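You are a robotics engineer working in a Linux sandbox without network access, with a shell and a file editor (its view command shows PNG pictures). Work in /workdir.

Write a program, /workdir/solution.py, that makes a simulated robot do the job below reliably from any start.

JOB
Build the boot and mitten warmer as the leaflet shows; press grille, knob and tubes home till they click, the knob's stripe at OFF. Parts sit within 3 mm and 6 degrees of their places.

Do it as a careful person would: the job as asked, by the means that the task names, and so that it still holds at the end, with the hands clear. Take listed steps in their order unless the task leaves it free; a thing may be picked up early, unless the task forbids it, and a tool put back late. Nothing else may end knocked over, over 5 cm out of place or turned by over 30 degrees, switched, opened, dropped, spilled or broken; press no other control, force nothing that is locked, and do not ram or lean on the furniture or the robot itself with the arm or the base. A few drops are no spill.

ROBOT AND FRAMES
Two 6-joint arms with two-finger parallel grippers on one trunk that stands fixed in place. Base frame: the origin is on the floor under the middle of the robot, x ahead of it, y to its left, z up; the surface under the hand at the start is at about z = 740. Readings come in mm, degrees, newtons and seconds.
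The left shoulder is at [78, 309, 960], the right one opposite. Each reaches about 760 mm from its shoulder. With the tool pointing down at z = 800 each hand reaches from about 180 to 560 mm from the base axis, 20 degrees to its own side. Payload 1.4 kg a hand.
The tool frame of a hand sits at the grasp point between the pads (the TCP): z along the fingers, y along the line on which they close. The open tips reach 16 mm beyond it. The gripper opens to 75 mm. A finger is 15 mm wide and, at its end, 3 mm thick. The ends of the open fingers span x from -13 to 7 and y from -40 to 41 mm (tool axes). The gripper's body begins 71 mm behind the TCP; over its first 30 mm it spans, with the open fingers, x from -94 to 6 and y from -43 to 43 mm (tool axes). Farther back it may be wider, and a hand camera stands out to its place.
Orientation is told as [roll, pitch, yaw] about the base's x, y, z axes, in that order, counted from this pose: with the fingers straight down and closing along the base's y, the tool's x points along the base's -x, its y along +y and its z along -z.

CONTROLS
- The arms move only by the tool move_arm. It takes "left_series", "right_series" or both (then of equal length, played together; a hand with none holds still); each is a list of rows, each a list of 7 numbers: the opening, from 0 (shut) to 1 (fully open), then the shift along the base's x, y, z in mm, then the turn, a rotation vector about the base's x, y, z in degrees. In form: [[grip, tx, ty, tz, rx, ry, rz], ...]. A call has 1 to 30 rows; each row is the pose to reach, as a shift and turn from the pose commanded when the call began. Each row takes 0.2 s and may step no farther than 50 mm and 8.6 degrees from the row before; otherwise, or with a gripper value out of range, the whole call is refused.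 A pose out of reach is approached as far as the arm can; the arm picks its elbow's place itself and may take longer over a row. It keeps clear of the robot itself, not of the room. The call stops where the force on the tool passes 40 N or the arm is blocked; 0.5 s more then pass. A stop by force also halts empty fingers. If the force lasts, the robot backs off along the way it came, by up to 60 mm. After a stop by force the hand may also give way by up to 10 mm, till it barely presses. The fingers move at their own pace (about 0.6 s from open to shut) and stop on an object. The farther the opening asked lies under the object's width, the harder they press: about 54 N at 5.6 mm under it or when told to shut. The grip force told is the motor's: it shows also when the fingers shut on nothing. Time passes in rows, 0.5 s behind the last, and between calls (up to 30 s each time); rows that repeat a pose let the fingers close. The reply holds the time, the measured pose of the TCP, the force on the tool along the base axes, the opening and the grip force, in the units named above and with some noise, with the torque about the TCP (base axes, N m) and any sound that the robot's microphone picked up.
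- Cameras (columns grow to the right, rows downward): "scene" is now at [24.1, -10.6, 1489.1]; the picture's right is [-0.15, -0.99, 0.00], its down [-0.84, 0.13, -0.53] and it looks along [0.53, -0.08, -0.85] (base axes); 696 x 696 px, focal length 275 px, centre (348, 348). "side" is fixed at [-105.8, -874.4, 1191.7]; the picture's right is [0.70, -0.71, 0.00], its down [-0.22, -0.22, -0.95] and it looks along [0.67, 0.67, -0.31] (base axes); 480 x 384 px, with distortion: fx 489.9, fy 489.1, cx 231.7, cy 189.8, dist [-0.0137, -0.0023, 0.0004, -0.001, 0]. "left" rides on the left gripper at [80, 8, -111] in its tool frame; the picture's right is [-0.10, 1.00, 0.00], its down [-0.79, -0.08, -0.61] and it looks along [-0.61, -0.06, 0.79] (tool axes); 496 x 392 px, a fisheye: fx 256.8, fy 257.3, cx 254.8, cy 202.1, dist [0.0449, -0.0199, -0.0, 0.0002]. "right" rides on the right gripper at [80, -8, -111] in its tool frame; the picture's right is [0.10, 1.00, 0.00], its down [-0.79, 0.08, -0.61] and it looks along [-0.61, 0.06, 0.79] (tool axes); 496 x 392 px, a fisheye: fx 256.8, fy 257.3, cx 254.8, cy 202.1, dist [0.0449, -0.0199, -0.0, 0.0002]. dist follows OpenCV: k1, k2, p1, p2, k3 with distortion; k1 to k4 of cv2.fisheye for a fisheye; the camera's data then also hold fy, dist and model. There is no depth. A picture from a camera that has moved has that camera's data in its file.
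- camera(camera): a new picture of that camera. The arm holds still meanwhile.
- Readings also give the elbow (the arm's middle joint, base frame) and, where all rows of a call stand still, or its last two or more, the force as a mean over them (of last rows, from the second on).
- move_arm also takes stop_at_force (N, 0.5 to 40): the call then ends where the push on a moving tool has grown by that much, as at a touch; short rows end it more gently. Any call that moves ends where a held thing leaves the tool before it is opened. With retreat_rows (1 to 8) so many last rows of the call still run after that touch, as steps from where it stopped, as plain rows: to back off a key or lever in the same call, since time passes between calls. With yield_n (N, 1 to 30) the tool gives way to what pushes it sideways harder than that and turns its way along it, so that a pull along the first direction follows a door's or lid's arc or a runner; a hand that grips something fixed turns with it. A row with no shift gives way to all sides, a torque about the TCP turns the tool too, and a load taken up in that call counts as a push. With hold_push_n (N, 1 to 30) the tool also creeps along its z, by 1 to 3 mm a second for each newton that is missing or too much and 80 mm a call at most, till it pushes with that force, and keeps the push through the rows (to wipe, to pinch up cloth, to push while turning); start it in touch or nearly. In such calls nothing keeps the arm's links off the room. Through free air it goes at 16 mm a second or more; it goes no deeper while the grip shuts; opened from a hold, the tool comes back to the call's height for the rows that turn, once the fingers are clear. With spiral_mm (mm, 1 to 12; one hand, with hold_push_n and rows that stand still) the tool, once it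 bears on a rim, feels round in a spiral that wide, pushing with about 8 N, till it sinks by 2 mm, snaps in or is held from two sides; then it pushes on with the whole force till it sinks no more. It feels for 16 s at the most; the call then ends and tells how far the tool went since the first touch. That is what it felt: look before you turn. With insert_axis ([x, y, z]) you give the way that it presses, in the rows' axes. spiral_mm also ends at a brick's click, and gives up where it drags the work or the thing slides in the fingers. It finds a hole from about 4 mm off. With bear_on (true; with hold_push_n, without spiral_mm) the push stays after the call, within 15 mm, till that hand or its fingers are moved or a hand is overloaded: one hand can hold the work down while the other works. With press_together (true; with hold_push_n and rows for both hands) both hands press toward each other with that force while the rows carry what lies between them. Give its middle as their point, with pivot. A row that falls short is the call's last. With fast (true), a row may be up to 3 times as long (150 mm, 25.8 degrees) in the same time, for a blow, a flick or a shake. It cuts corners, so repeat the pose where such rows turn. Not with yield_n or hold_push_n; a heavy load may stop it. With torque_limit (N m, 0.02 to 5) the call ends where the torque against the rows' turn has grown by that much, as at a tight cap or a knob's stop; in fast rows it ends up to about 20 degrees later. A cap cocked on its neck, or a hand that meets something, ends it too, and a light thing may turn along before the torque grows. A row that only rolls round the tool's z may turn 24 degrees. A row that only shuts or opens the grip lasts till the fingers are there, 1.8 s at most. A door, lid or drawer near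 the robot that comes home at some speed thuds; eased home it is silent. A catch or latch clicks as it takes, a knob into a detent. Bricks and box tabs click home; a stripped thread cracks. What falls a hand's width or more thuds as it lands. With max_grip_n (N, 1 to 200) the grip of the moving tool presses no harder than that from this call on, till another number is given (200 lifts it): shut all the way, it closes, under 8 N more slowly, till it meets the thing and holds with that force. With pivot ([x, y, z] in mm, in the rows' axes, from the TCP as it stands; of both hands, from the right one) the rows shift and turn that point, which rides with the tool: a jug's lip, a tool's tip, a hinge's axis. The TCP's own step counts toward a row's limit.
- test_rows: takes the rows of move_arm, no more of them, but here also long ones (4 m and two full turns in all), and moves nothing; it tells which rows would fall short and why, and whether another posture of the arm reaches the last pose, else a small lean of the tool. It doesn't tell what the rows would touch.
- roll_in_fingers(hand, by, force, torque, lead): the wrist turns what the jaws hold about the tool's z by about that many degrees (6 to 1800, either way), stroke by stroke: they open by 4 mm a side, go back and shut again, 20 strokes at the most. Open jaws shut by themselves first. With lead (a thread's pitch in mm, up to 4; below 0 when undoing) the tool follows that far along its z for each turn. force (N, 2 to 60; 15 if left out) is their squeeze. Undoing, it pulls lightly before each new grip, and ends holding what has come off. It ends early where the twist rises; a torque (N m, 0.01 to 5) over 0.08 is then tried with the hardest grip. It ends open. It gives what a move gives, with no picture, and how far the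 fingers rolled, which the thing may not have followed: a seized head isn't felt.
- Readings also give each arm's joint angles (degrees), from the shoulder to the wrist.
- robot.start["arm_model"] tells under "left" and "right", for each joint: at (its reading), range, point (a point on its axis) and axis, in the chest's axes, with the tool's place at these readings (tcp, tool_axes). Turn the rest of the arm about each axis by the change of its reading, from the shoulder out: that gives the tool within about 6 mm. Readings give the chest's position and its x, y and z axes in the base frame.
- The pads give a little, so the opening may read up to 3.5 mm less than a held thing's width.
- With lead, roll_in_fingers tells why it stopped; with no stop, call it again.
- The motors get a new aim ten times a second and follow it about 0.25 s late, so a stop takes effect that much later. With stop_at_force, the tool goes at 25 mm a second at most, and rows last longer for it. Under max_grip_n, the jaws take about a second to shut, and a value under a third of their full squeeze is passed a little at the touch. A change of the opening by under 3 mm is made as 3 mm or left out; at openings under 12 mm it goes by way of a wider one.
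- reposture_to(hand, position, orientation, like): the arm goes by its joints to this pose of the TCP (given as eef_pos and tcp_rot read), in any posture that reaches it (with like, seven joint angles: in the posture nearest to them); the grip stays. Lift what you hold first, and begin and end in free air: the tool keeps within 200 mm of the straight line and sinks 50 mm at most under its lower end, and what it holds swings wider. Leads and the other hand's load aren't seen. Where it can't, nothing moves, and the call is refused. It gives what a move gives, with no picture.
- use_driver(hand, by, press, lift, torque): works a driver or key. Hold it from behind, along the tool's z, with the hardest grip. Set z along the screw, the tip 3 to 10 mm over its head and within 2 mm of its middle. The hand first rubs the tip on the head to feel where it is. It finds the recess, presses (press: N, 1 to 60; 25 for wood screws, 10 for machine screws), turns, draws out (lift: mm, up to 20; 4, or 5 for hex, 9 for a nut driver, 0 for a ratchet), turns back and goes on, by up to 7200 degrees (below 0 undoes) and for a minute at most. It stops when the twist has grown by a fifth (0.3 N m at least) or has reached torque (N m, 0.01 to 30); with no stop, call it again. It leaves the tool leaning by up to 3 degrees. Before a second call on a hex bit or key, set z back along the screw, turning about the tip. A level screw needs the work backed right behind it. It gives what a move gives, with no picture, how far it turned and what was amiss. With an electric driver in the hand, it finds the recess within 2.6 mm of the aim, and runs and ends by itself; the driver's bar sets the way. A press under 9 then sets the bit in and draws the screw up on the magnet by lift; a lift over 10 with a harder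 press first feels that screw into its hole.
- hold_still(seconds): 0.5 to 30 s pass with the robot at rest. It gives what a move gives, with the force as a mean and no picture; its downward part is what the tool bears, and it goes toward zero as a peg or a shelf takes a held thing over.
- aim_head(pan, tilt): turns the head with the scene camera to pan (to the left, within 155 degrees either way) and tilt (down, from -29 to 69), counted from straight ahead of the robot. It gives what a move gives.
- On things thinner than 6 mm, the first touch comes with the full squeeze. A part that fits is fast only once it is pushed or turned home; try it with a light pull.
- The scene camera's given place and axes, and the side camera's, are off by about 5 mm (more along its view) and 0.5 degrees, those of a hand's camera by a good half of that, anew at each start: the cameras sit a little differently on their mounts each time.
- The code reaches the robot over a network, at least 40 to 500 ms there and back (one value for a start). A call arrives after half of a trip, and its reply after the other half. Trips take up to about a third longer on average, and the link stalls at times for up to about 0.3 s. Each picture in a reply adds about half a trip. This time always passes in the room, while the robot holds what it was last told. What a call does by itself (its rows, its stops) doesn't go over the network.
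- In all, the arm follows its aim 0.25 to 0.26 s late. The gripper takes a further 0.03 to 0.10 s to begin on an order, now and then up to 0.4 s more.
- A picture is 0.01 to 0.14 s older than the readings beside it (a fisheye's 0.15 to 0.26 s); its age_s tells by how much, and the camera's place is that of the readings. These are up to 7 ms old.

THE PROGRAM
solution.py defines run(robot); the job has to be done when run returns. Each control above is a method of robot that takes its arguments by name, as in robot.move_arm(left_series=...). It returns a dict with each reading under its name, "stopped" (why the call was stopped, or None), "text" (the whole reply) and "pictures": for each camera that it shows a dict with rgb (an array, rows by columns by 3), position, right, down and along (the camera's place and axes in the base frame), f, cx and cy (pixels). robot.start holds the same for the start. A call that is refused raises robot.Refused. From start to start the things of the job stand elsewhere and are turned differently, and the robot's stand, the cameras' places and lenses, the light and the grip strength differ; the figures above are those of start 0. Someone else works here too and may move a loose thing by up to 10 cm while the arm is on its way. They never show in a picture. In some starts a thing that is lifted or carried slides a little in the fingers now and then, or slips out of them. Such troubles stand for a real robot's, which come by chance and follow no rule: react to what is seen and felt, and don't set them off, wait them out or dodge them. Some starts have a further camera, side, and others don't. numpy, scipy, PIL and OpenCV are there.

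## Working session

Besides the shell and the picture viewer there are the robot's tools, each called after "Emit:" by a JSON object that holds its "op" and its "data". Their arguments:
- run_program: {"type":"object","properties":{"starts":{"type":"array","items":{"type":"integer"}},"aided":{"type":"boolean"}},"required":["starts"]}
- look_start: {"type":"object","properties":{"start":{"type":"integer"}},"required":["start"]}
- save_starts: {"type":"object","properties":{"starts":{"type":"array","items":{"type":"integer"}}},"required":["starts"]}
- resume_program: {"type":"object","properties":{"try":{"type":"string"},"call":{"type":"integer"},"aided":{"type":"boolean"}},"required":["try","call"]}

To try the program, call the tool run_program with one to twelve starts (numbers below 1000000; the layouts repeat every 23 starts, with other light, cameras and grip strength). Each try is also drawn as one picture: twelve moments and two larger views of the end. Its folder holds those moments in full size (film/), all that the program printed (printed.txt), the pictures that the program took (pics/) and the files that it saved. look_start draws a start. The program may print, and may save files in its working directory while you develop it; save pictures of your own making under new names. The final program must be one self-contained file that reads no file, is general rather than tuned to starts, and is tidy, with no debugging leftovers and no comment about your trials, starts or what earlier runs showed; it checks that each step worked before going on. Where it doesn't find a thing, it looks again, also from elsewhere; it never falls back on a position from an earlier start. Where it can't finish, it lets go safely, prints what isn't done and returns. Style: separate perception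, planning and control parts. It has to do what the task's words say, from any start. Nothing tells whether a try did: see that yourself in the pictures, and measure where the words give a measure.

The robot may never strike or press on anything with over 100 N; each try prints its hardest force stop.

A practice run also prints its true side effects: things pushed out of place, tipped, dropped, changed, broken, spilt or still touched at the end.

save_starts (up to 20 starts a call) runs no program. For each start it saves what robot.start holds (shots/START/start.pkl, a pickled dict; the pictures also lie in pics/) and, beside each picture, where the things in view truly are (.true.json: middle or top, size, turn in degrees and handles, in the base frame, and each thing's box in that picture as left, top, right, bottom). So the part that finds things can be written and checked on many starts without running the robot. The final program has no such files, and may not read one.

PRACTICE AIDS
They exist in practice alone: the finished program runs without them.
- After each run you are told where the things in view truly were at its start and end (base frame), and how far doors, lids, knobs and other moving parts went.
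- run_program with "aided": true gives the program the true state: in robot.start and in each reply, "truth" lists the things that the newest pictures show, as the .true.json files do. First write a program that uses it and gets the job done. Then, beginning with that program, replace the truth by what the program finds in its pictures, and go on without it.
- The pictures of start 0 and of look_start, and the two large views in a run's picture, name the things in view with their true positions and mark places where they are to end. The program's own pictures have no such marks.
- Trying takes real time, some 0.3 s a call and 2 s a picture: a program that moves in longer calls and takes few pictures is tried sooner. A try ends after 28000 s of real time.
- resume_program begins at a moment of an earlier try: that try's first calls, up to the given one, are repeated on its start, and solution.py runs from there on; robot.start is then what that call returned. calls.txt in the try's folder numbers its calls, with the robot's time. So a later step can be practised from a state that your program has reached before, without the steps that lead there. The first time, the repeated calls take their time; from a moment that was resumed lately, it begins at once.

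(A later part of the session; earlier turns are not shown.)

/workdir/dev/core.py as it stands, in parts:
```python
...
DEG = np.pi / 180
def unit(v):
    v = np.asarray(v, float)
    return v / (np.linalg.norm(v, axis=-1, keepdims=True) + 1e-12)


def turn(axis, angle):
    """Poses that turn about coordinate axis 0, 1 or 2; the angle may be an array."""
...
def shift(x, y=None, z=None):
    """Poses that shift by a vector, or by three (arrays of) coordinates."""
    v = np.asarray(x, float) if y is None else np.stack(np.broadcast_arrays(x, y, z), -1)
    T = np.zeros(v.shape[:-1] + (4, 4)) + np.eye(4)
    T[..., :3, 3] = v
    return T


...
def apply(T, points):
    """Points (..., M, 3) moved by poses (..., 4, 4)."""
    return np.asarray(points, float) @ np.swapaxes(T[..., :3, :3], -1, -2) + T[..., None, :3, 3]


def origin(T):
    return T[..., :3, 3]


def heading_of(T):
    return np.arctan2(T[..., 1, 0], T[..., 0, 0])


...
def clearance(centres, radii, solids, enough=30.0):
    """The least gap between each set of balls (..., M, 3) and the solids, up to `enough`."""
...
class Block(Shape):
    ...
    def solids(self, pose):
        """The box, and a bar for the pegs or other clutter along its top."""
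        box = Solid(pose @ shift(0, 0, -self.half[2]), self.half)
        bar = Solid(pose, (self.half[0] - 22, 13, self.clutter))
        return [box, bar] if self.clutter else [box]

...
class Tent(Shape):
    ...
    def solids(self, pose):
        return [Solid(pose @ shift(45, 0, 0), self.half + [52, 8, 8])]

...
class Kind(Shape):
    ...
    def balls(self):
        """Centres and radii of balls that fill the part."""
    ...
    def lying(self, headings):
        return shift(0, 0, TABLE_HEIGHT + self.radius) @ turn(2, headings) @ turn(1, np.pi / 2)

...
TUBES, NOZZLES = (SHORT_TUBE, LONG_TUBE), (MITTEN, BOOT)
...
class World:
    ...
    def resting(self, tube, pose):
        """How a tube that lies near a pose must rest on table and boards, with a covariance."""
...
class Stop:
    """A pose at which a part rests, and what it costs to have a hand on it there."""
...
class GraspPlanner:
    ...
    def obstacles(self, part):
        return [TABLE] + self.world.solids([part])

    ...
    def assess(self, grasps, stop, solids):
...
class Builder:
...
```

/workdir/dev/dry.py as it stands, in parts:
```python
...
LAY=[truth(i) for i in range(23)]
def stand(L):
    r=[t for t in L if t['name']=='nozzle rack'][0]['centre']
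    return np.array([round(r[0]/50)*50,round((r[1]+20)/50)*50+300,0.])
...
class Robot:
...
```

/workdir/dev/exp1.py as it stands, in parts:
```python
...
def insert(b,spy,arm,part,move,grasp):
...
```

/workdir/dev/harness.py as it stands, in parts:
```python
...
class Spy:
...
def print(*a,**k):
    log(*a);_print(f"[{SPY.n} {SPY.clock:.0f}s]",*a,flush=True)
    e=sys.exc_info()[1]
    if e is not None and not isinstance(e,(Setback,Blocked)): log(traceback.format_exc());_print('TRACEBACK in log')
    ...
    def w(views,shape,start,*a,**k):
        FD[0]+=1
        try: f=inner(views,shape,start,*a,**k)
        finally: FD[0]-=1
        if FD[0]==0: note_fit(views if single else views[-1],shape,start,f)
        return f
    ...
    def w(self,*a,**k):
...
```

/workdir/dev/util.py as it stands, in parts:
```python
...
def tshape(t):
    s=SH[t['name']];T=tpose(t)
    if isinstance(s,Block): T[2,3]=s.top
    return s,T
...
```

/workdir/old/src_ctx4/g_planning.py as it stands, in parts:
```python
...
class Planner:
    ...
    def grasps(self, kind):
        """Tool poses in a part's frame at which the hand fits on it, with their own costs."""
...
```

```bash
cd /workdir/dev && cat > /tmp/l.py <<'E'
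import sys;sys.path.insert(0,'/workdir/dev')
from dry import *
for i,L in enumerate(LAY):
    st=stand(L);b=[t for t in L if t['name']=='tube board']
    out=f"{i:2d} st {st[0]:.0f},{st[1]:.0f} "
    if b:
        Tb=tshape(b[0])[1];out+=f"board {(origin(Tb)-st)[:2].round()} {heading_of(Tb)/DEG:4.0f} |"
    for t in L:
        if 'air tube' in t['name']:
            s,T=tshape(t);p=origin(T);ax=T[:3,2];r=p[:2]-[60,300]
            cross=np.degrees(np.arccos(abs(unit(r)@unit(ax[:2]))))
            out+=f" {s.name[0]} {(p-st)[0]:.0f},{(p-st)[1]:.0f},z{p[2]-756:.0f} h{np.degrees(np.arctan2(ax[1],ax[0]))%180:.0f} r{np.linalg.norm(r):.0f} x{cross:.0f};"
    print(out)
E
python /tmp/l.py
```

```text
 0 st 550,-50 board [  2. 325.]  -89 | l -96,352,z0 h51 r394 x51; s -51,231,z0 h90 r455 x75; s 66,200,z6 h136 r576 x29; l 74,331,z7 h26 r564 x28;
 1 st 450,50 board [ 45. 318.]  -97 | l -52,381,z0 h64 r362 x43; s 89,248,z0 h84 r479 x84; s 113,188,z0 h37 r507 x44; l 141,309,z0 h125 r534 x61;
 2 st 500,50 board [  2. 362.] -116 | l 81,395,z9 h146 r541 x50; s -27,358,z12 h10 r427 x5; s -99,206,z0 h103 r344 x70; l 92,331,z6 h168 r538 x21;
 3 st 450,50 board [ 90. 331.]  -75 | l 132,591,z0 h155 r624 x58; s 176,327,z0 h39 r571 x31; s 20,248,z0 h164 r410 x16; l 104,401,z12 h2 r517 x15;
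 4 st 500,0 board [ 19. 352.] -108 | l -20,506,z0 h71 r468 x45; s 69,303,z6 h115 r509 x65; s -80,318,z0 h45 r360 x42; l 6,412,z12 h6 r460 x8;
 5 st 550,0 board [ -6. 297.]  -89 | l 13,499,z0 h3 r541 x19; s -143,278,z0 h134 r348 x42; s 28,192,z12 h75 r529 x87; l 45,324,z9 h29 r536 x26;
 6 st 500,-100 board [ 86. 388.]  -69 | l -31,498,z7 h159 r421 x34; s -21,374,z0 h54 r420 x58; s 16,309,z0 h106 r465 x63; l 59,455,z12 h23 r502 x17;
 7 st 500,100 board [  4. 300.]  -88 | l 18,491,z6 h100 r543 x68; s -73,294,z0 h94 r379 x80; s -79,203,z0 h73 r361 x73; l -72,435,z0 h76 r437 x43;
 8 st 500,100 board [ 44. 355.] -102 | l 91,427,z12 h9 r577 x14; s -113,308,z0 h36 r344 x18; s -71,247,z0 h69 r372 x62; l 115,370,z8 h12 r580 x5;
 9 st 600,-50 board [  0. 295.]  -94 | l -105,361,z0 h113 r435 x68; s -62,244,z7 h16 r490 x29; s -87,182,z0 h144 r483 x16; l 17,352,z12 h153 r557 x27;
10 st 500,0 board [-26. 369.]  -86 | l -81,558,z0 h126 r442 x90; s 58,347,z0 h9 r500 x4; s -78,282,z8 h28 r362 x31; l -90,384,z8 h163 r360 x30;
11 st 600,0  l 54,551,z0 h45 r645 x22; s -51,324,z0 h114 r490 x69; s -91,198,z0 h97 r460 x70; l -29,421,z0 h112 r525 x81;
12 st 550,-50 board [ 42. 320.] -101 | l 108,585,z0 h156 r643 x45; s 143,269,z0 h67 r638 x74; s -30,268,z0 h92 r467 x78; l 135,356,z6 h159 r625 x22;
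13 st 450,-100 board [ 50. 370.]  -90 | l 133,464,z0 h111 r527 x76; s 143,337,z0 h36 r537 x43; s 126,204,z0 h68 r552 x89; l 62,375,z12 h174 r453 x3;
14 st 600,50  l 90,433,z9 h52 r656 x36; s -127,353,z0 h101 r426 x87; s -97,297,z0 h37 r445 x31; l -105,421,z0 h106 r467 x85;
15 st 550,50 board [  0. 320.]  -90 | l 33,468,z0 h148 r567 x55; s 89,253,z0 h77 r579 x77; s 26,202,z12 h66 r518 x71; l 67,376,z6 h123 r571 x70;
16 st 550,-50  l 221,286,z0 h32 r714 x37; s -2,269,z7 h57 r495 x66; s 148,107,z0 h57 r683 x78; l -6,319,z6 h166 r485 x10;
17 st 550,100 board [  0. 320.]  -90 | l 106,406,z0 h39 r631 x20; s -60,293,z7 h154 r440 x38; s 89,236,z0 h159 r580 x25; l -134,329,z0 h20 r379 x0;
18 st 550,50 board [  0. 320.]  -90 | l -138,471,z0 h174 r416 x38; s -54,257,z0 h85 r436 x84; s -40,174,z0 h144 r456 x26; l -82,399,z7 h11 r434 x9;
19 st 500,-50 board [ 79. 340.]  -97 | l 180,547,z0 h142 r651 x56; s -107,296,z0 h62 r337 x71; s 141,267,z6 h165 r587 x7; l 154,334,z7 h9 r594 x11;
20 st 550,100 board [ -9. 365.]  -74 | l -104,396,z7 h10 r433 x17; s -59,312,z7 h13 r445 x2; s 130,284,z0 h51 r626 x43; l 79,365,z0 h77 r592 x61;
21 st 550,50 board [ 19. 291.]  -93 | l -165,407,z0 h90 r361 x64; s -52,218,z6 h138 r439 x38; s 77,160,z6 h138 r574 x33; l 159,313,z0 h73 r652 x67;
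22 st 450,50 board [ 46. 286.]  -88 | l 76,445,z0 h148 r505 x55; s -106,224,z0 h108 r285 x67; s 105,227,z7 h138 r496 x39; l 114,383,z7 h156 r521 x39;
```

```bash
cd /workdir && cat src/b_robot.py && sed -n 1,40p src/a_geometry.py
```

```text
# ======================================================================================
# Model of the robot
# ======================================================================================

MIRROR = {"left": -1.0, "right": 1.0}
OTHER = {"left": "right", "right": "left"}
JOINT_LOW = np.array([-100, -60, 26, -88, 2, -118]) * DEG
JOINT_HIGH = np.array([110, 118, 175, 88, 178, 118]) * DEG
STIFFNESS = np.array([80, 80, 80, 10, 10, 10]) * 1000.0      # N mm per radian
FLEX = np.array([6, 7, 6, 5, 4, 4]) / 100       # of the links, as a share of the motors' give
SHOULDER_OFFSET, UPPER_ARM, WRIST_LINK = 20.0, 264.0, 74.0
FOREARM = np.array([-60.0, 0.0, 245.0])
WRIST_TO_TOOL = np.array([44.0, 0.0, 166.3])
LINK_MASSES = ((1.3, (0, 0, 132)), (1.0, (-30, 0, 122)), (0.45, (0, 0, 37)), (0.37, (0, 0, 0)),
               (0.73, (15, 0, 82)))                          # kg, and where it is centred
FULL_OPENING = 75.0
POINTING_DOWN = turn(1, np.pi)
PINCH = np.array([0.0, 0.0, 8.0])           # the spot of the pads that is set on a part
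TRUNK = [Solid(shift(0, 0, 1200), (60, 330)), Solid(shift(50, 0, 875), (120, 425, 22))]
BODY_ROOM = [Solid(shift(50, 0, 800), (140, 425, 100)),     # what the hand is not let into
             *(Solid(shift(60, y, 950), (80, 60)) for y in (-300, 300))]


def shoulder(side):
    return np.array([60.0, -300.0 * MIRROR[side], 960.0])


def link_frames(side, q):
    """The frames of the six joints and of the tool, for joint angles (..., 6)."""
    s = MIRROR[side]
    frames = [shift(shoulder(side)) @ turn(2, s * q[..., 0])]
    for j, link in ((1, [SHOULDER_OFFSET, 0, 0]), (2, [0, 0, UPPER_ARM]), (3, FOREARM)):
        frames.append(frames[-1] @ shift(link) @ turn(1, q[..., j]))
    frames.append(frames[-1] @ shift(0, 0, WRIST_LINK) @ turn(0, s * (q[..., 4] - np.pi / 2)))
    frames.append(frames[-1] @ turn(2, s * q[..., 5]))
    frames.append(frames[-1] @ shift(WRIST_TO_TOOL))
    return frames


def forward(side, q):
    return link_frames(side, q)[-1]


def solve_joints(side, T):
    """Joint angles for tool poses; out of reach, the elbow's lies under its limit."""
    s = MIRROR[side]
    wrist = origin(T) - T[..., :3, :3] @ WRIST_TO_TOOL - shoulder(side)
    azimuth = np.arctan2(wrist[..., 1], wrist[..., 0])
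    M = turn(2, -azimuth) @ T
    pitch = np.arctan2(M[..., 0, 2], M[..., 2, 2]) % (2 * np.pi)
    u = np.hypot(wrist[..., 0], wrist[..., 1]) - SHOULDER_OFFSET - WRIST_LINK * np.sin(pitch)
    v = wrist[..., 2] - WRIST_LINK * np.cos(pitch)
    fore = np.linalg.norm(FOREARM)
    cosine = (u * u + v * v - UPPER_ARM ** 2 - fore ** 2) / (2 * UPPER_ARM * fore)
    bend = np.arccos(np.clip(cosine, -1, 1))
    lift = np.arctan2(u, v) - np.arctan2(fore * np.sin(bend), UPPER_ARM + fore * np.cos(bend))
    elbow = bend + np.arctan2(-FOREARM[0], FOREARM[2])
    return np.stack([s * azimuth, lift, elbow, pitch - lift - elbow,
                     np.pi / 2 + s * np.arcsin(np.clip(-M[..., 1, 2], -1, 1)),
                     s * np.arctan2(M[..., 1, 0], M[..., 1, 1])], -1)


def joint_margin(q):
    """How many degrees the joints are from their limits; a nearly straight elbow counts less."""
    room = np.minimum(q - JOINT_LOW, JOINT_HIGH - q) / DEG
    room[..., 2] = np.minimum(room[..., 2], ((q[..., 2] - JOINT_LOW[2]) / DEG - 2) / 3)
    return room.min(-1)


def drawn_in(q, elbow):
    """Postures with the wrist drawn towards the shoulder until the elbow is bent to an angle."""
    return q + np.multiply.outer(np.maximum(elbow - q[..., 2], 0), [0, -0.49, 1, -0.51, 0, 0])


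def joint_axes(side, frames):
    s = MIRROR[side]
    return [sign * frames[j][..., :3, axis]
            for j, (axis, sign) in enumerate(((2, s), (1, 1), (1, 1), (1, 1), (0, s), (2, s)))]


def joint_torques(side, q, force, point):
    """The joint torques (N mm) with which the hand exerts a force at a point."""
    frames = link_frames(side, q)
    return np.array([axis @ np.cross(point - origin(frames[j]), force)
                     for j, axis in enumerate(joint_axes(side, frames))])


def gravity_torques(side, q):
    """Roughly the torques (N m) that the arm's own weight puts on its joints."""
    frames = link_frames(side, q)
    axes = joint_axes(side, frames)
    torques, weight, moment = np.zeros(q.shape), 0, 0
    for j, (mass, centre) in reversed(list(enumerate(LINK_MASSES, 1))):
        weight += 9.81 * mass
        moment = moment + 9.81 * mass * apply(frames[j], [centre])[..., 0, :]
        lever = (moment - weight * origin(frames[j])) / 1000
        torques[..., j] = axes[j][..., 1] * lever[..., 0] - axes[j][..., 0] * lever[..., 1]
    return torques


def tool_pose(heading, tilt):
    """The tool at the origin, its fingers leaning from straight down towards a heading."""
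    return turn(2, heading) @ turn(1, -np.asarray(tilt, float)) @ POINTING_DOWN


def finger_thickness(z):
    return np.interp(z, [-50, 16], [25, 3])


def finger_balls():
    """Balls (x, y, z, radius) that fill a finger, y counted outwards from its pad."""
    balls = []
    for z in (14.5, 11, 6, 0, -7, -15, -24, -35, -48, -61):
        r = min(finger_thickness(z) / 2, 12)
        back = np.interp(z, [-58, -36, 8, 16], [-94, -50, -14, -7])
        count = int(np.ceil((7 - back - 2 * r) / max(1.6 * r, 5))) + 1
        balls += [(x, r, z, r) for x in np.linspace(back + r, 7 - r, count)]
    return np.array(balls)


FINGER_BALLS = finger_balls()


def nominal_camera(side):
    """The hand camera's pose in the tool frame as designed."""
    s = -MIRROR[side]
    axes = np.array([[-0.0973 * s, 0.9953, 0], [-0.787, -0.0766 * s, -0.612],
                     [-0.6095, -0.0595 * s, 0.7905]]).T
    T = shift(80, 8 * s, -111.5)
    T[:3, :3] = Rotation.from_matrix(axes).as_matrix()
    return T


def hand_balls(side, opening):
    """Centres, in the tool frame, and radii of balls that fill the hand and its camera.

    With several openings, there is a set of centres for each.
    """
    fingers = np.r_[FINGER_BALLS, FINGER_BALLS * [1, -1, 1, 1]]
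    body = [(x, y, -80, 13) for x in (-83, -57, -31, -5) for y in (-32, -11, 11, 32)]
    body += [(-44, 0, z, 32) for z in (-105, -130, -155)] + [(-84, 0, -100, 20)]
    body += [(x, -8 * MIRROR[side], -119, 9) for x in (-4, 12, 28, 44, 60)]
    camera = apply(nominal_camera(side), np.stack(grid([-6, 6], [-6, 6], [-14, -2]), -1))
    balls = np.r_[fingers, body, np.c_[camera, np.full(8, 7.5)]]
    apart = np.zeros((len(balls), 3))
    apart[:len(fingers), 1] = np.sign(fingers[:, 1]) / 2
    return balls[:, :3] + np.multiply.outer(opening, apart), balls[:, 3]


LINK_BALLS = (
    (1, [(0, 0, z, 42) for z in (90, 150, 210)] + [(0, 0, 264, 58)]),
    (2, [(-55, 0, z, 40) for z in (10, 60, 110, 160, 205)] + [(-60, 0, 245, 45)]),
    (3, [(-62, 0, 74, 40), (-35, 0, 55, 38), (0, 0, 35, 38), (0, 0, 74, 42)]),
)


def link_balls(side, q):
    """Centres and radii of balls that fill the arm between shoulder and hand."""
    frames = link_frames(side, q)
    centres = [apply(frames[j], np.array(balls)[:, :3]) for j, balls in LINK_BALLS]
    radii = np.array([ball[3] for _, balls in LINK_BALLS for ball in balls], float)
    return np.concatenate(centres, -2), radii
"""Builds the boot and mitten warmer with a two-armed robot.

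Parts of this file: geometry, the models of robot and kit, calibration, perception,
planning, control, and the job itself.  Lengths are in mm, angles in radians unless a
name says degrees, and a pose is a 4 x 4 matrix.
"""
import itertools
import re
from contextlib import suppress
from dataclasses import dataclass
from functools import cache, cached_property, partial

import cv2
import numpy as np
from scipy.spatial.transform import Rotation

# ======================================================================================
# Geometry
# ======================================================================================

UP = np.array([0.0, 0.0, 1.0])
DEG = np.pi / 180


def unit(v):
    v = np.asarray(v, float)
    return v / (np.linalg.norm(v, axis=-1, keepdims=True) + 1e-12)


def turn(axis, angle):
    """Poses that turn about coordinate axis 0, 1 or 2; the angle may be an array."""
    angle = np.asarray(angle, float)
    i, j = (axis + 1) % 3, (axis + 2) % 3
    T = np.zeros(angle.shape + (4, 4))
    T[..., axis, axis] = T[..., 3, 3] = 1
    T[..., i, i] = T[..., j, j] = np.cos(angle)
    T[..., j, i] = np.sin(angle)
    T[..., i, j] = -np.sin(angle)
    return T
```

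```bash
cd /workdir && cat dev/harness.py dev/full.py build.py dev/ed.py; sed -n 40,212p src/a_geometry.py | grep -n "^def \|^class \|    def "
```

```text
# ---------------- development harness ----------------
import pickle,time,sys,traceback,os,io
np.set_printoptions(precision=1,suppress=True,linewidth=220)
RESUME=None;STOP_AFTER=None;OVERLAYS=True
class Spy:
    def __init__(s,robot):
        s.robot=robot;s.start=robot.start;s.Refused=robot.Refused;s.n=0;s.f=open('calls.pkl','wb');pickle.dump(('start',{},robot.start),s.f);s.clock=robot.start['clock'];s.truth={};s.t0=time.time();s.rows=0;s.pics=0
        s.note(robot.start)
    def note(s,r):
        if r.get('truth'): s.seen=r['truth'] if isinstance(r['truth'],list) else r['truth'].get('things',[])
        else: s.seen=[]
        for t in s.seen:
            if t['name']=='blower base': s.truth['base']=t
    def __getattr__(s,name):
        def call(**kw):
            if name=='camera': flush()
            try: r=getattr(s.robot,name)(**kw)
            except s.Refused as e:
                s.n+=1;pickle.dump((name,kw,str(e)),s.f);log('REFUSED',name,e);raise
            s.n+=1;pickle.dump((name,kw,r),s.f);s.f.flush()
            if 'clock' in r: s.clock=r['clock']
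            if name=='camera': s.note(r);s.pics+=1;s.picn=s.n
            if r.get('stopped') or r.get('heard'): log('TEXT',name,r.get('stopped'),r.get('heard'))
            return r
        return call
SPY=None;B=None;DEPTH=[0]
LOGF=open('log.txt','w');_print=print
def log(*a): _print(f"[{SPY.n:3d} {SPY.clock:5.0f}]"+' '*DEPTH[0],*a,flush=True,file=LOGF)
def print(*a,**k):
    log(*a);_print(f"[{SPY.n} {SPY.clock:.0f}s]",*a,flush=True)
    e=sys.exc_info()[1]
    if e is not None and not isinstance(e,(Setback,Blocked)): log(traceback.format_exc());_print('TRACEBACK in log')
FITS=[]
def note_fit(view,shape,start,f):
    FITS.append((view,shape,start,f,view.pose.copy()))
def _wrap_fit(name,single):
    inner=globals()[name]
    def w(views,shape,start,*a,**k):
        FD[0]+=1
        try: f=inner(views,shape,start,*a,**k)
        finally: FD[0]-=1
        if FD[0]==0: note_fit(views if single else views[-1],shape,start,f)
        return f
    globals()[name]=w
FD=[0]
for _n,_s in (('fit_pose',0),('fit_widely',0),('fit_near_or_far',1)): _wrap_fit(_n,_s)
def nm(shape): return getattr(shape,'name',None) or {id(BASE):'base',id(LEAFLET):'leaflet',id(TUBE_BOARD):'board',id(NOZZLE_RACK):'rack'}.get(id(shape),'fingers')
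def flush():
    if FITS and OVERLAYS:
        v=FITS[-1][0]
        im=cv2.resize((255*(np.clip(v.rgb,0,255)/255.)**.75).astype(np.uint8)[:,:,::-1],None,fx=2,fy=2,interpolation=cv2.INTER_CUBIC);keep=v.pose
        for vv,shape,st,f,pose in FITS:
            if vv is not v: continue
            v.pose=pose
            for T,col in ((st,(0,0,255)),(f.pose,(0,255,0))):
                for u in v.pixels(shape.contours(T,v.eye)[0]):
                    if abs(u).max()<3000: cv2.circle(im,tuple(int(x) for x in np.round((u+.5)*2-.5)),0,col,-1)
        v.pose=keep
        cv2.imwrite(f'v{SPY.picn:03d}.jpg',im if v.fisheye is None else im[::-1,::-1],[1,88])
    FITS.clear()
def fits(shape):
    l=[(st,f) for v,s,st,f,p in FITS if s is shape]
    if not l: return ''
    st,f=l[-1];d=difference(st,f.pose)
    return f"sup {f.support:.2f} vis {f.visible:.2f} moved {np.linalg.norm(d[:3]):.1f}mm {np.linalg.norm(d[3:])/DEG:.1f}d"
def show(T): return 'None' if T is None else f"{origin(T)} lean {lean_of(T)/DEG:.0f}"
TN={'impeller':'fan impeller','grille':'fan grille','knob':'timer knob','cartridge':'charcoal cartridge','short tube':'short air tube','long tube':'long air tube','mitten nozzle':'mitten nozzle','boot nozzle':'boot nozzle'}
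def vs_truth(shape,pose):
    tb=SPY.truth.get('base');c=[t for t in SPY.seen if t['name']==TN.get(getattr(shape,'name',''))]
    if not tb or not c or pose is None or B.world.base.pose is None: return ''
    T=shift(*tb['centre'][:2],795)@turn(2,tb['yaw']*DEG);dyaw=wrap(heading_of(T)-heading_of(B.world.base.pose))
    P=T@inverse(B.world.base.pose)@pose
    t=min(c,key=lambda t:np.linalg.norm(origin(P)-t['centre']))
    out=f"ERR {origin(P)-t['centre']} tilt est {min(lean_of(P),np.pi-lean_of(P))/DEG:.0f} true {t['tilt']}"
    if shape is KNOB: out+=f" yaw err {wrap(heading_of(P)-(t['yaw']+90)*DEG)/DEG:.1f}"
    return out
def trace(cls,name,before=None,after=None):
    inner=getattr(cls,name)
    def w(self,*a,**k):
        t=time.process_time()
        if before: log(name,before(self,*a,**k));DEPTH[0]+=1
        try: r=inner(self,*a,**k)
        finally:
            if before: DEPTH[0]-=1
        if after:
            x=after(self,r,*a,**k);t=time.process_time()-t
            if x is not None: log(name+':',x,f'cpu {t:.0f}s' if t>3 else '')
        return r
    setattr(cls,name,w)
def smove(m):
    if m is None: return 'None'
    a,b=m.start@m.grasp,m.goal@m.grasp
    return f"{m.part.shape.name} {m.side} cost {m.cost:.1f} sure {m.sure} from {origin(m.start).round()} lean {180-lean_of(a)/DEG:.0f} roll {np.degrees(np.arcsin(a[2,1])):.0f} to {m.seat.spot if m.seat else origin(m.goal).round()} lean {180-lean_of(b)/DEG:.0f} hold {origin(m.grasp@shift(PINCH))[2]:.0f} open {m.opening:.0f}"
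def sgrasp(g):
    if g is None: return 'None'
    p=inverse(g);return f"at {origin(p)} ax {np.degrees(np.arctan2(p[0,2],-p[2,2])):.1f} {np.degrees(np.arcsin(p[1,2])):.1f}"
trace(Builder,'calibrate',lambda s,arm:arm.side)
trace(Builder,'survey',lambda s,*a,**k:'',lambda s,r,*a,**k:'lost: '+str([nm(t.shape) for t in s.world.parts+s.world.fixtures if t.pose is None]))
trace(Builder,'supply',lambda s,seats:f"======== {seats[0].kind.name} (real {time.time()-SPY.t0:.0f}s, {SPY.pics} pics)")
trace(Builder,'find_foot',lambda s,*a:'',lambda s,r,arm,t,v:f'odds {t.foot_odds:.1f} axis {t.pose[:3,2].round(1)}')
trace(Thing,'weigh_ends',None,lambda s,r,e:f'{e:.1f}')
for _n in ('put_right','inspect','clear_hands','put_down','look_among','fit','turn_to_off'): trace(Builder,_n,lambda s,*a,**k:'')
trace(Builder,'grip',None,lambda s,r,arm,part,*a:f"width {arm.width} {sgrasp(s.hold.grasp)}")
trace(Builder,'let_go',None,lambda s,r,*a:'')
trace(GraspPlanner,'next_move',None,lambda s,r,*a:smove(r))
trace(GraspPlanner,'righting_move',None,lambda s,r,*a:smove(r))
trace(PathPlanner,'route',None,lambda s,r,side,*a:'NONE' if r is None else (f"{side} {len(r[0])} min gap {r[1].min():.0f}" if r[1].min()<3 or len(r[0])>100 else None))
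SUR=[0]
trace(Calibration,'surprise',None,lambda s,r,*a:SUR.__setitem__(0,r))
trace(Perception,'look',None,lambda s,v,name:f"{name} base {v.shows_base} {fits(BASE)}"+(f" surprise {SUR[0]:.1f}" if v.shows_base else ''))
trace(Perception,'measure',None,lambda s,r,v,t:f"{nm(t.shape)} {r} {fits(t.shape)} {show(t.pose)} {vs_truth(t.shape,t.pose)}")
trace(Perception,'find',None,lambda s,r,v,t,*a:f"{nm(t.shape)} {show(t.pose) if r else False} {vs_truth(t.shape,t.pose)}" if v.fisheye is not None or SPY.pics>1 else None)
trace(Perception,'measure_held',None,lambda s,r,v,p,tool,g:f"{fits(p.shape)} {sgrasp(r)} {vs_truth(p.shape,tool@inverse(g[-1] if r is None else r))}")
trace(Perception,'measure_seated',None,lambda s,r,v,p:f"{nm(p.shape)} {r} {fits(p.shape)} lean {lean_of(p.pose)/DEG:.1f} {vs_truth(p.shape,p.pose)}")
trace(Insertion,'steer',None,lambda s,r,aside,stages,**o:f"aim {np.array(aside[:2],float)} F {max(x[1] for x in stages):.1f} h {stages[-1][0]:.1f} circ {o.get('circling',0)} -> {s.offset()} w {s.arm.width}")
trace(Insertion,'seek',None,lambda s,r,*a:r)
trace(Insertion,'mount',None,lambda s,r,*a:f'seek: {r}')
trace(Builder,'press_home',None,lambda s,r,*a:'press: '+str(s.hold.part.clicked))
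trace(Perception,'find_stuck',None,lambda s,r,v,p,*a:f'{r} {fits(p.shape)} {vs_truth(p.shape,p.pose)}')
trace(Insertion,'resists_pull',None,lambda s,r,*a:r)
def named(): return {k:v for k,v in globals().items() if isinstance(v,Shape) or (isinstance(v,type) and v.__module__==Shape.__module__)}
def save(b):
    ids={id(v):k for k,v in named().items()};ids[id(SPY)]='SPY';ids[id(b.grasp_planner.grasps)]='grasps'
    with open(f'state{SPY.n}.pkl','wb') as f:
        p=pickle.Pickler(f);p.persistent_id=lambda o:ids.get(id(o));p.dump(b.__dict__)
def load(b,file):
    objs=dict(named(),SPY=SPY,grasps=b.grasp_planner.grasps)
    class U(pickle.Unpickler):
        def persistent_load(s,k): return objs[k]
    d=U(open(file,'rb')).load()
    def fill(new,fresh):
        for k,v in fresh.__dict__.items(): new.__dict__.setdefault(k,v)
    for k in ('eyes','grasp_planner','path_planner','world','calibration'): fill(d[k],getattr(b,k))
    for s in MIRROR: fill(d['arms'][s],b.arms[s])
    b.__dict__.update(d)
    for a in b.arms.values():
        if isinstance(a.sounds,str): a.sounds=[]
class Enough(BaseException): pass
_next=Builder.next_task
def next_task(self):
    save(self)
    if STOP_AFTER and STOP_AFTER(self): raise Enough
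    return _next(self)
Builder.next_task=next_task
def run(robot):
    global SPY,B
    SPY=Spy(robot);SPY.picn=0;B=Builder(SPY)
    if RESUME:
        load(B,RESUME);SPY.n=int(RESUME.split('state')[-1][:-4])
    try: B.build()
    except Enough: pass
    except Exception: print(traceback.format_exc())
    flush();B.finish();print('UNDONE',B.undone(),f"real {time.time()-SPY.t0:.0f}s cpu {time.process_time():.0f}s pics {SPY.pics}")

import glob,sys
src=''.join(open(f).read() for f in sorted(glob.glob('/workdir/src/[a-z]_*.py')))
open('/workdir/dev/core.py','w').write(src)
if len(sys.argv)>1:
    extra='' if sys.argv[1]=='final' else ''.join(open(f).read() for f in ['/workdir/dev/harness.py']+sys.argv[1:])
    open('/workdir/solution.py','w').write(src+extra)
def sub(f,a,b,n=1):
    f=f if '/' in f else [x for x in __import__('glob').glob('/workdir/src/*.py') if x.split('/')[-1].startswith(f)][0]
    s=open(f).read();assert s.count(a)>=1,(f,a);assert n==0 or s.count(a)==n,(f,a,s.count(a));open(f,'w').write(s.replace(a,b))
def cut(f,a,b,new):
    """replace from the start of a up to (not including) b"""
    f=f if '/' in f else [x for x in __import__('glob').glob('/workdir/src/*.py') if x.split('/')[-1].startswith(f)][0]
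    s=open(f).read();assert s.count(a)==1,(f,a,s.count(a));i=s.index(a);j=s.index(b,i+len(a)) if b else len(s);open(f,'w').write(s[:i]+new+s[j:])
3:def shift(x, y=None, z=None):
11:def twist(x):
20:def untwist(T):
25:def inverse(T):
33:def apply(T, points):
38:def origin(T):
42:def heading_of(T):
46:def lean_of(T):
51:def wrap(angle):
55:def difference(A, B):
62:def within(A, B, mm, degrees):
67:def displaced(T, d):
74:def between(A, B, shares):
78:def aligned(T, axis):
86:def spun_like(T, model):
91:def variances(mm, degrees):
96:def carried_over(covariance, frame, point):
104:def grid(*values):
109:def spokes(count):
115:class Solid:
120:    def distance(self, points):
127:    def hides(self, eye, points, margin):
144:    def corners(self):
154:    def bounds(self):
159:def clearance(centres, radii, solids, enough=30.0):
```

```bash
cd /workdir && python build.py && cd dev && cat > mc.py <<'E'
"""how often a tube cannot be taken, on perturbed real layouts"""
from dry import *
R=np.random.default_rng(int(sys.argv[1]));b=Builder(Robot());w=b.world;pl=b.grasp_planner
tube={s:[p for p in w.parts if p.shape is s][0] for s in TUBES};n=0;out=[]
for it in range(int(sys.argv[2])):
    L=LAY[R.integers(23)];st=stand(L);bd=[t for t in L if t['name']=='tube board']
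    Tb=tshape(bd[0])[1] if bd else shift(st+[0,320,752])@turn(2,-np.pi/2)
    Tb=shift(*R.normal(0,15,2),0)@Tb@turn(2,R.normal(0,5)*DEG);w.fixtures[2].pose=Tb
    ts=[tshape(t) for t in L if 'air tube' in t['name']];s,T=ts[R.integers(len(ts))]
    for p in tube.values(): p.pose=None
    P=shift(*(origin(T)[:2]+R.normal(0,22,2)),0)@s.lying(R.uniform(0,np.pi));P=w.resting(s,P)[0]
    c,r=s.balls();g=clearance(apply(P,c),r,w.fixtures[2].solids(),99.)
    if g<-1.5 or (abs(P[2,2])>.35): continue
    n+=1;v=origin(P)[:2]-[60,300];rr=np.linalg.norm(v)
    if rr<540: continue
    p=tube[s];p.pose=P;sol=pl.obstacles(p)
    c0=pl.assess(pl.grasps(s,False),Stop(P),sol).costs.min()
    if c0<12: continue
    c1=pl.assess(pl.grasps(s,True),Stop(P),sol).costs.min()
    cross=np.degrees(np.arccos(abs(unit(v)@unit(P[:2,2]))))
    out.append((s.name,P,Tb,c0,c1));print(n,s.name[0],f"r {rr:.0f} x {cross:.0f} gap {g:.0f} z {P[2,3]-756:.0f} sure {c0:.0f} any {c1:.0f}",flush=True)
print('N',n);import pickle;pickle.dump(out,open(f'/tmp/mc{sys.argv[1]}.pkl','wb'))
E
(timeout 550 python mc.py 1 1500 > /tmp/mc1.txt &  timeout 550 python mc.py 2 1500 > /tmp/mc2.txt; wait); cat /tmp/mc1.txt /tmp/mc2.txt | awk '{print $2,$3,$4,$5,$6,$7,$8,$9,$10,$11,$12,$13,$14}' | sort -k13,13 -g | column -c 200
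```

```text
bash: column: command not found
```

```bash
grep N /tmp/mc1.txt /tmp/mc2.txt; cat /tmp/mc1.txt /tmp/mc2.txt | grep -v N | awk '{print $2,$4,$6,$8,$10,$12,$14}' | sort -k7,7 -g | paste - - - - 
```

```text
/tmp/mc1.txt:N 1003
/tmp/mc2.txt:N 1004
l 604 82 5 -0 inf 7	l 604 87 12 -0 inf 7	l 605 89 39 -0 inf 7	l 606 78 44 -0 13 7
l 614 68 0 -0 inf 7	l 637 60 40 -0 inf 7	s 593 89 39 -0 inf 7	s 598 83 52 -0 inf 7
s 607 79 70 -0 inf 7	s 610 75 54 -0 inf 7	l 613 83 15 -0 inf 8	l 615 89 47 -0 inf 8
l 620 71 49 -0 inf 8	l 625 71 29 -0 inf 8	l 626 71 81 -0 inf 8	l 628 69 17 -0 inf 8
l 630 65 60 -0 inf 8	l 631 66 25 -0 inf 8	l 634 64 46 -0 inf 8	l 634 65 41 -0 inf 8
l 637 61 28 -0 inf 8	l 638 63 99 -0 inf 8	l 643 62 18 -0 inf 8	l 643 62 29 -0 inf 8
l 648 63 99 -0 inf 8	l 650 61 65 -0 inf 8	l 654 59 14 -0 inf 8	l 661 58 30 -0 inf 8
l 665 57 86 -0 inf 8	s 603 89 6 -0 inf 8	s 611 86 31 -0 inf 8	s 617 81 30 -0 inf 8
s 617 84 22 -0 inf 8	s 620 73 48 -0 inf 8	s 620 81 33 -0 inf 8	s 622 66 69 -0 inf 8
s 622 67 27 -0 inf 8	s 622 82 94 -0 inf 8	s 624 75 43 -0 inf 8	s 624 76 33 -0 inf 8
s 627 72 21 -0 inf 8	s 627 74 80 -0 inf 8	s 628 65 90 -0 inf 8	s 631 67 55 -0 inf 8
s 636 66 32 -0 inf 8	s 638 64 59 -0 inf 8	s 644 60 29 -0 inf 8	l 607 63 -0 7 inf 9
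l 623 85 18 -0 inf 9	l 626 81 46 -0 inf 9	l 638 75 54 -0 inf 9	l 642 71 71 -0 inf 9
l 652 64 19 -0 inf 9	l 654 68 42 -0 inf 9	l 656 66 99 -0 inf 9	l 659 56 46 -0 inf 9
l 670 58 99 -0 inf 9	l 670 60 51 -0 inf 9	l 675 51 61 -0 inf 9	l 677 60 23 -0 inf 9
l 680 61 99 -0 inf 9	l 696 50 97 -0 inf 9	s 594 71 -1 9 inf 9	s 626 79 62 -0 inf 9
s 630 78 51 -0 inf 9	s 651 62 50 -0 inf 9	l 628 83 79 -0 inf 10	l 631 81 17 -0 inf 10
l 632 88 87 -0 inf 10	l 634 78 23 -0 inf 10	l 635 84 99 -0 inf 10	l 638 88 78 -0 inf 10
l 639 88 66 -0 inf 10	l 642 78 99 -0 inf 10	l 642 79 50 -0 inf 10	l 645 87 99 -0 inf 10
l 646 73 80 -0 inf 10	l 650 77 32 -0 inf 10	l 656 75 98 -0 inf 10	l 660 68 90 -0 inf 10
l 663 63 47 -0 inf 10	l 667 72 3 -0 inf 10	l 668 67 49 -0 inf 10	l 684 65 99 -0 inf 10
l 691 66 79 -0 inf 10	l 709 49 99 -0 inf 10	s 633 85 63 -0 inf 10	s 642 79 55 -0 inf 10
s 644 82 59 -0 inf 10	s 644 84 62 -0 inf 10	s 663 55 62 -0 inf 10	s 683 61 94 -0 inf 10
s 684 87 99 -0 inf 10	s 688 58 99 -0 inf 10	l 649 86 63 -0 inf 11	l 651 85 47 -0 inf 11
l 665 78 85 -0 inf 11	l 669 76 79 -0 inf 11	l 680 63 64 -0 inf 11	l 682 67 96 -0 inf 11
l 698 65 99 -0 inf 11	l 699 65 54 -0 inf 11	l 713 59 99 -0 inf 11	l 714 59 99 -0 inf 11
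s 682 44 71 -0 inf 11	s 714 46 99 -0 inf 11	s 717 34 99 -0 inf 11	l 567 75 5 -0 inf 12
l 659 83 99 -0 inf 12	l 665 80 99 -0 inf 12	s 717 45 99 -0 inf 12	l 545 89 7 -0 inf 13
l 680 69 70 -0 inf 13	l 717 39 99 -0 inf 13	s 662 82 99 -0 inf 13	l 559 83 -1 -0 inf 14
l 662 82 63 -0 inf 14	l 690 67 77 -0 inf 14	l 699 62 83 -0 inf 14	l 733 19 99 -0 inf 15
s 687 67 74 -0 inf 15	s 675 86 96 -0 inf 16	s 686 68 92 -0 inf 16	l 687 77 82 -0 inf 17
s 689 75 99 -0 inf 17	l 680 90 99 -0 inf 18	l 731 31 99 -0 inf 18	l 736 60 99 -0 inf 21
l 762 36 99 -0 inf 21	s 693 79 99 -0 inf 21	s 701 76 99 -0 inf 21	l 696 80 99 -0 inf 24
l 695 83 99 -0 inf inf	l 708 86 99 -0 inf inf	l 710 77 99 -0 inf inf	l 717 76 99 -0 inf inf
l 718 77 99 -0 inf inf	l 718 78 99 -0 inf inf	l 732 66 99 -0 inf inf	l 732 81 99 -0 inf inf
l 739 77 99 -0 inf inf	l 743 73 99 -0 inf inf	l 746 89 99 -0 inf inf	l 751 65 99 -0 inf inf
s 715 75 99 -0 inf inf			
```

```bash
cd /workdir && awk -v a=540 -v b=566 '{n=substr($0,2,3)+0; if(n>=a&&n<=b)print}' runs/037_start327/log.txt | cut -c1-200; grep -H "sure False" runs/0{2,3}[0-9]_*/log.txt | grep -v "037_" | cut -c1-190 | awk '{print}' | sort -t' ' -k1,1 | awk '{c=0; for(i=1;i<=NF;i++) if($i=="cost") c=$(i+1); if(c>19) print}' | head -40
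```

```text
[540  1050]   steer: aim [0.6 1.6] F 3.9 h -20.0 circ 0 -> [  1.3   0.7 -16.5] w 30.6 
[540  1050]   seek: True 
[541  1054]   TEXT move_arm None snap
[541  1054]   steer: aim [1.3 0.7] F 21.0 h -16.5 circ 0 -> [  1.7   1.2 -17.4] w 30.6 
[541  1054]   press_home: press: True 
[543  1056]   let_go:  
[545  1057]   look: left base True sup 0.85 vis 0.26 moved 1.6mm 0.1d surprise 1.5 
[545  1057]   measure_seated: long tube True sup 0.94 vis 0.62 moved 0.9mm 0.2d lean 0.2 ERR [-1.1  0.3  0.4] tilt est 0 true 0 
[545  1057] supply ======== long tube (real 1426s, 119 pics)
[545  1057]  next_move: long tube left cost 29.4 sure False from [750. 461. 758.] lean 57 roll 12 to [ 400. -180.  756.] lean 48 hold 61 open 67 cpu 9s
[548  1074]  look: left base False  
[548  1074]  measure: long tube True sup 0.79 vis 1.00 moved 5.2mm 1.1d [751.9 466.9 756.6] lean 90 ERR [-0.8  2.7  0.6] tilt est 90 true 90 
[548  1074]  find_foot 
[548  1074]   weigh_ends: 2.2 
[551  1079]   look: left base False  
[551  1079]   measure: long tube True sup 0.77 vis 1.00 moved 0.2mm 0.6d [753.8 466.2 754.9] lean 90 ERR [ 1.   2.  -1.1] tilt est 90 true 90 
[551  1079]   weigh_ends: 16.3 
[551  1079]  find_foot: odds 18.5 axis [-0.6  0.8  0. ] 
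[551  1079]  next_move: long tube left cost 39.7 sure False from [754. 466. 755.] lean 58 roll 12 to [ 400. -180.  756.] lean 48 hold 61 open 67 cpu 9s
[555  1094]  look: left base False  
[555  1094]  measure: long tube True sup 0.57 vis 0.93 moved 1.2mm 0.1d [750.8 466.7 756.1] lean 89 ERR [-2.   2.5  0.1] tilt est 89 true 90 
[557  1099] Setback: the fingers did not close on the long tube.
[557  1099] clear_hands 
[559  1102] supply ======== long tube (real 1486s, 122 pics)
[559  1102]  next_move: long tube left cost 32.8 sure False from [751. 467. 756.] lean 45 roll -45 to [380.   0. 756.] lean 8 hold 58 open 40 cpu 9s
[562  1115]  look: left base False  
[562  1115]  find: long tube [792.8 464.7 757.8] lean 90 ERR [-4.  -0.6  1.8] tilt est 90 true 90 
[562  1115]  measure: long tube True sup 0.88 vis 1.00 moved 0.5mm 0.6d [796.7 466.4 755.6] lean 90 ERR [-0.1  1.2 -0.4] tilt est 90 true 90 
[562  1115]  find_foot 
[562  1115]   weigh_ends: 1.6 
[565  1119]   look: left base False  
[565  1119]   measure: long tube True sup 0.78 vis 1.00 moved 0.3mm 0.4d [795.8 468.4 756. ] lean 89 ERR [-0.9  3.2 -0. ] tilt est 89 true 90 
[565  1119]   weigh_ends: 12.6 
[565  1119]  find_foot: odds 14.2 axis [-0.7  0.8  0. ] 
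[565  1119]  next_move: None 
[565  1119] Setback: the long tube cannot be reached.
[565  1119] clear_hands 
[565  1119] supply ======== long tube (real 1517s, 124 pics)
[565  1119]  next_move: None 
runs/020_start1/log.txt:[166   406]  next_move: short tube left cost 19.5 sure False from [552. 296. 755.] lean 7 roll -7 to [320. 500. 756.] lean 0 hold 0 open 40 cpu 5s
runs/020_start1/log.txt:[171   428]  next_move: short tube left cost 19.1 sure False from [551. 297. 755.] lean 7 roll -7 to [320. 500. 756.] lean 0 hold 0 open 40 cpu 5s
runs/024_start44/log.txt:[276   573]  next_move: long tube left cost 20.5 sure False from [709. 361. 757.] lean 30 roll 30 to [380. 320. 756.] lean 0 hold -0 open 40 
runs/024_start44/log.txt:[280   585]  next_move: long tube left cost 22.6 sure False from [710. 367. 755.] lean 25 roll 23 to [380. 320. 756.] lean 12 hold 59 open 40 cpu 3s
runs/024_start55/log.txt:[336   787]  next_move: boot nozzle right cost 21.8 sure False from [ 805. -366.  774.] lean 62 roll 0 to [420.  40. 774.] lean 63 hold 21 open 54 
runs/024_start55/log.txt:[338   792]  next_move: boot nozzle right cost 24.0 sure False from [ 806. -366.  774.] lean 63 roll -0 to [420.  40. 774.] lean 63 hold 21 open 54 
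runs/024_start58/log.txt:[169   354]  next_move: short tube left cost 19.5 sure False from [691. 217. 758.] lean 23 roll 23 to [400. 140. 756.] lean 0 hold 0 open 42 cpu 5s
runs/024_start58/log.txt:[174   372]  next_move: short tube left cost 20.6 sure False from [693. 219. 755.] lean 22 roll 22 to [400. 140. 756.] lean 0 hold -0 open 40 cpu 5s
runs/024_start62/log.txt:[188   395]  next_move: short tube left cost 24.3 sure False from [697.  53. 758.] lean 37 roll 37 to [400. 380. 756.] lean 0 hold 24 open 40 cpu 5s
runs/024_start62/log.txt:[197   421]  next_move: short tube left cost 31.5 sure False from [700.  55. 754.] lean 37 roll 37 to [400. 380. 756.] lean 0 hold 0 open 40 cpu 5s
runs/024_start62/log.txt:[311   683]  next_move: long tube left cost 29.6 sure False from [768. 231. 757.] lean 49 roll -7 to [420. 180. 756.] lean 48 hold 62 open 40 
runs/024_start62/log.txt:[313   691]  next_move: long tube left cost 29.7 sure False from [769. 232. 757.] lean 49 roll -7 to [420. 200. 756.] lean 48 hold 62 open 40 cpu 3s
runs/028_start0/log.txt:[150   287]  next_move: short tube left cost 25.3 sure False from [496. 178. 744.] lean 2 roll 2 to [400.   0. 756.] lean 12 hold -25 open 67 cpu 4s
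runs/028_start11/log.txt:[252   523]  next_move: short tube left cost 19.9 sure False from [448. 282. 747.] lean 1 roll 0 to [460. 180. 756.] lean 0 hold 0 open 40 cpu 5s
runs/028_start11/log.txt:[316   660]  next_move: short tube left cost 19.9 sure False from [461. 183. 748.] lean 3 roll 0 to [460. 180. 756.] lean 0 hold 0 open 40 cpu 5s
runs/028_start20/log.txt:[157   336]  next_move: short tube left cost 21.4 sure False from [683. 387. 755.] lean 31 roll -23 to [360. 200. 756.] lean 24 hold -26 open 40 cpu 6s
runs/028_start20/log.txt:[169   375]  next_move: short tube left cost 22.2 sure False from [679. 387. 756.] lean 31 roll -23 to [360.   0. 756.] lean 24 hold 26 open 40 cpu 10s
runs/028_start20/log.txt:[325   753]  next_move: long tube left cost 19.6 sure False from [629. 467. 754.] lean 19 roll 15 to [400. 420. 756.] lean 12 hold -2 open 40 cpu 4s
runs/030_start5/log.txt:[195   402]  next_move: short tube left cost 28.3 sure False from [595. 192. 758.] lean 15 roll -7 to [420. 220. 756.] lean 12 hold -25 open 40 cpu 3s
runs/031_start15/log.txt:[169   340]  next_move: short tube left cost 20.6 sure False from [630. 302. 754.] lean 22 roll -22 to [380. 400. 756.] lean 0 hold -0 open 40 cpu 6s
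runs/034_start12/log.txt:[186   392]  next_move: short tube left cost 19.2 sure False from [512. 220. 748.] lean 1 roll 0 to [400. 240. 756.] lean 0 hold -24 open 40 cpu 8s
runs/034_start12/log.txt:[229   488]  next_move: short tube left cost 21.1 sure False from [685. 224. 758.] lean 26 roll 23 to [400. 240. 756.] lean 12 hold -1 open 40 cpu 8s
runs/034_start12/log.txt:[235   508]  next_move: short tube left cost 22.1 sure False from [687. 224. 755.] lean 23 roll 23 to [400. 340. 756.] lean 0 hold 24 open 40 cpu 7s
runs/034_start47/log.txt:[207   407]  next_move: short tube left cost 19.2 sure False from [558. 302. 756.] lean 8 roll -8 to [320. 500. 756.] lean 0 hold 0 open 40 cpu 7s
runs/034_start47/log.txt:[214   431]  next_move: short tube left cost 19.6 sure False from [557. 303. 755.] lean 8 roll -8 to [320. 500. 756.] lean 0 hold 0 open 40 cpu 7s
runs/034_start67/log.txt:[315   630]  next_move: long tube left cost 21.9 sure False from [714. 356. 757.] lean 30 roll 30 to [400. 420. 756.] lean 0 hold -32 open 40 cpu 6s
runs/034_start67/log.txt:[321   646]  next_move: long tube left cost 22.4 sure False from [717. 361. 757.] lean 30 roll 30 to [400. 420. 756.] lean 0 hold 32 open 40 cpu 6s
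runs/034_start85/log.txt:[204   492]  next_move: short tube left cost 26.6 sure False from [706.  66. 758.] lean 38 roll 38 to [400. 380. 756.] lean 0 hold 0 open 40 cpu 9s
runs/034_start85/log.txt:[220   542]  next_move: short tube left cost 31.8 sure False from [702.  57. 756.] lean 38 roll 38 to [400. 380. 756.] lean 0 hold 0 open 40 cpu 6s
runs/034_start85/log.txt:[364   902]  next_move: long tube left cost 31.0 sure False from [775. 235. 756.] lean 50 roll -15 to [420. 460. 756.] lean 48 hold 62 open 40 cpu 4s
runs/034_start9/log.txt:[428   804]  next_move: boot nozzle right cost 26.2 sure False from [ 792. -371.  774.] lean 63 roll -0 to [420.  20. 774.] lean 63 hold 21 open 54 
runs/035_start100/log.txt:[235   438]  next_move: short tube left cost 31.5 sure False from [565.  72. 758.] lean 49 roll -8 to [380. 460. 756.] lean 48 hold 4 open 40 cpu 7s
runs/035_start100/log.txt:[241   456]  next_move: short tube left cost 29.4 sure False from [567.  72. 755.] lean 48 roll -8 to [380. 460. 756.] lean 48 hold -4 open 40 cpu 5s
runs/035_start101/log.txt:[526  1161]  next_move: boot nozzle right cost 26.7 sure False from [ 784. -369.  774.] lean 62 roll -0 to [400.   0. 774.] lean 63 hold 21 open 54 
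runs/035_start101/log.txt:[529  1168]  next_move: boot nozzle right cost 29.1 sure False from [ 784. -366.  774.] lean 63 roll -0 to [400.   0. 774.] lean 63 hold 21 open 54 
runs/035_start101/log.txt:[536  1184]  next_move: boot nozzle right cost 34.9 sure False from [ 785. -367.  773.] lean 68 roll -0 to [400.   0. 774.] lean 68 hold 21 open 54 cpu 4s
runs/035_start101/log.txt:[539  1193]  next_move: boot nozzle right cost 32.8 sure False from [ 786. -367.  773.] lean 68 roll 0 to [400.   0. 774.] lean 68 hold 21 open 54 cpu 4s
runs/035_start104/log.txt:[207   392]  next_move: short tube left cost 20.5 sure False from [694. 227. 758.] lean 26 roll 23 to [360. 260. 756.] lean 12 hold -1 open 40 cpu 11s
runs/035_start104/log.txt:[213   416]  next_move: short tube left cost 21.5 sure False from [695. 227. 755.] lean 23 roll 23 to [380. 380. 756.] lean 0 hold 24 open 40 cpu 12s
runs/035_start105/log.txt:[ 60   128]  next_move: grille left cost 23.0 sure False from [462. 232. 751.] lean 40 roll -0 to [360. 320. 750.] lean 40 hold 12 open 64 
```

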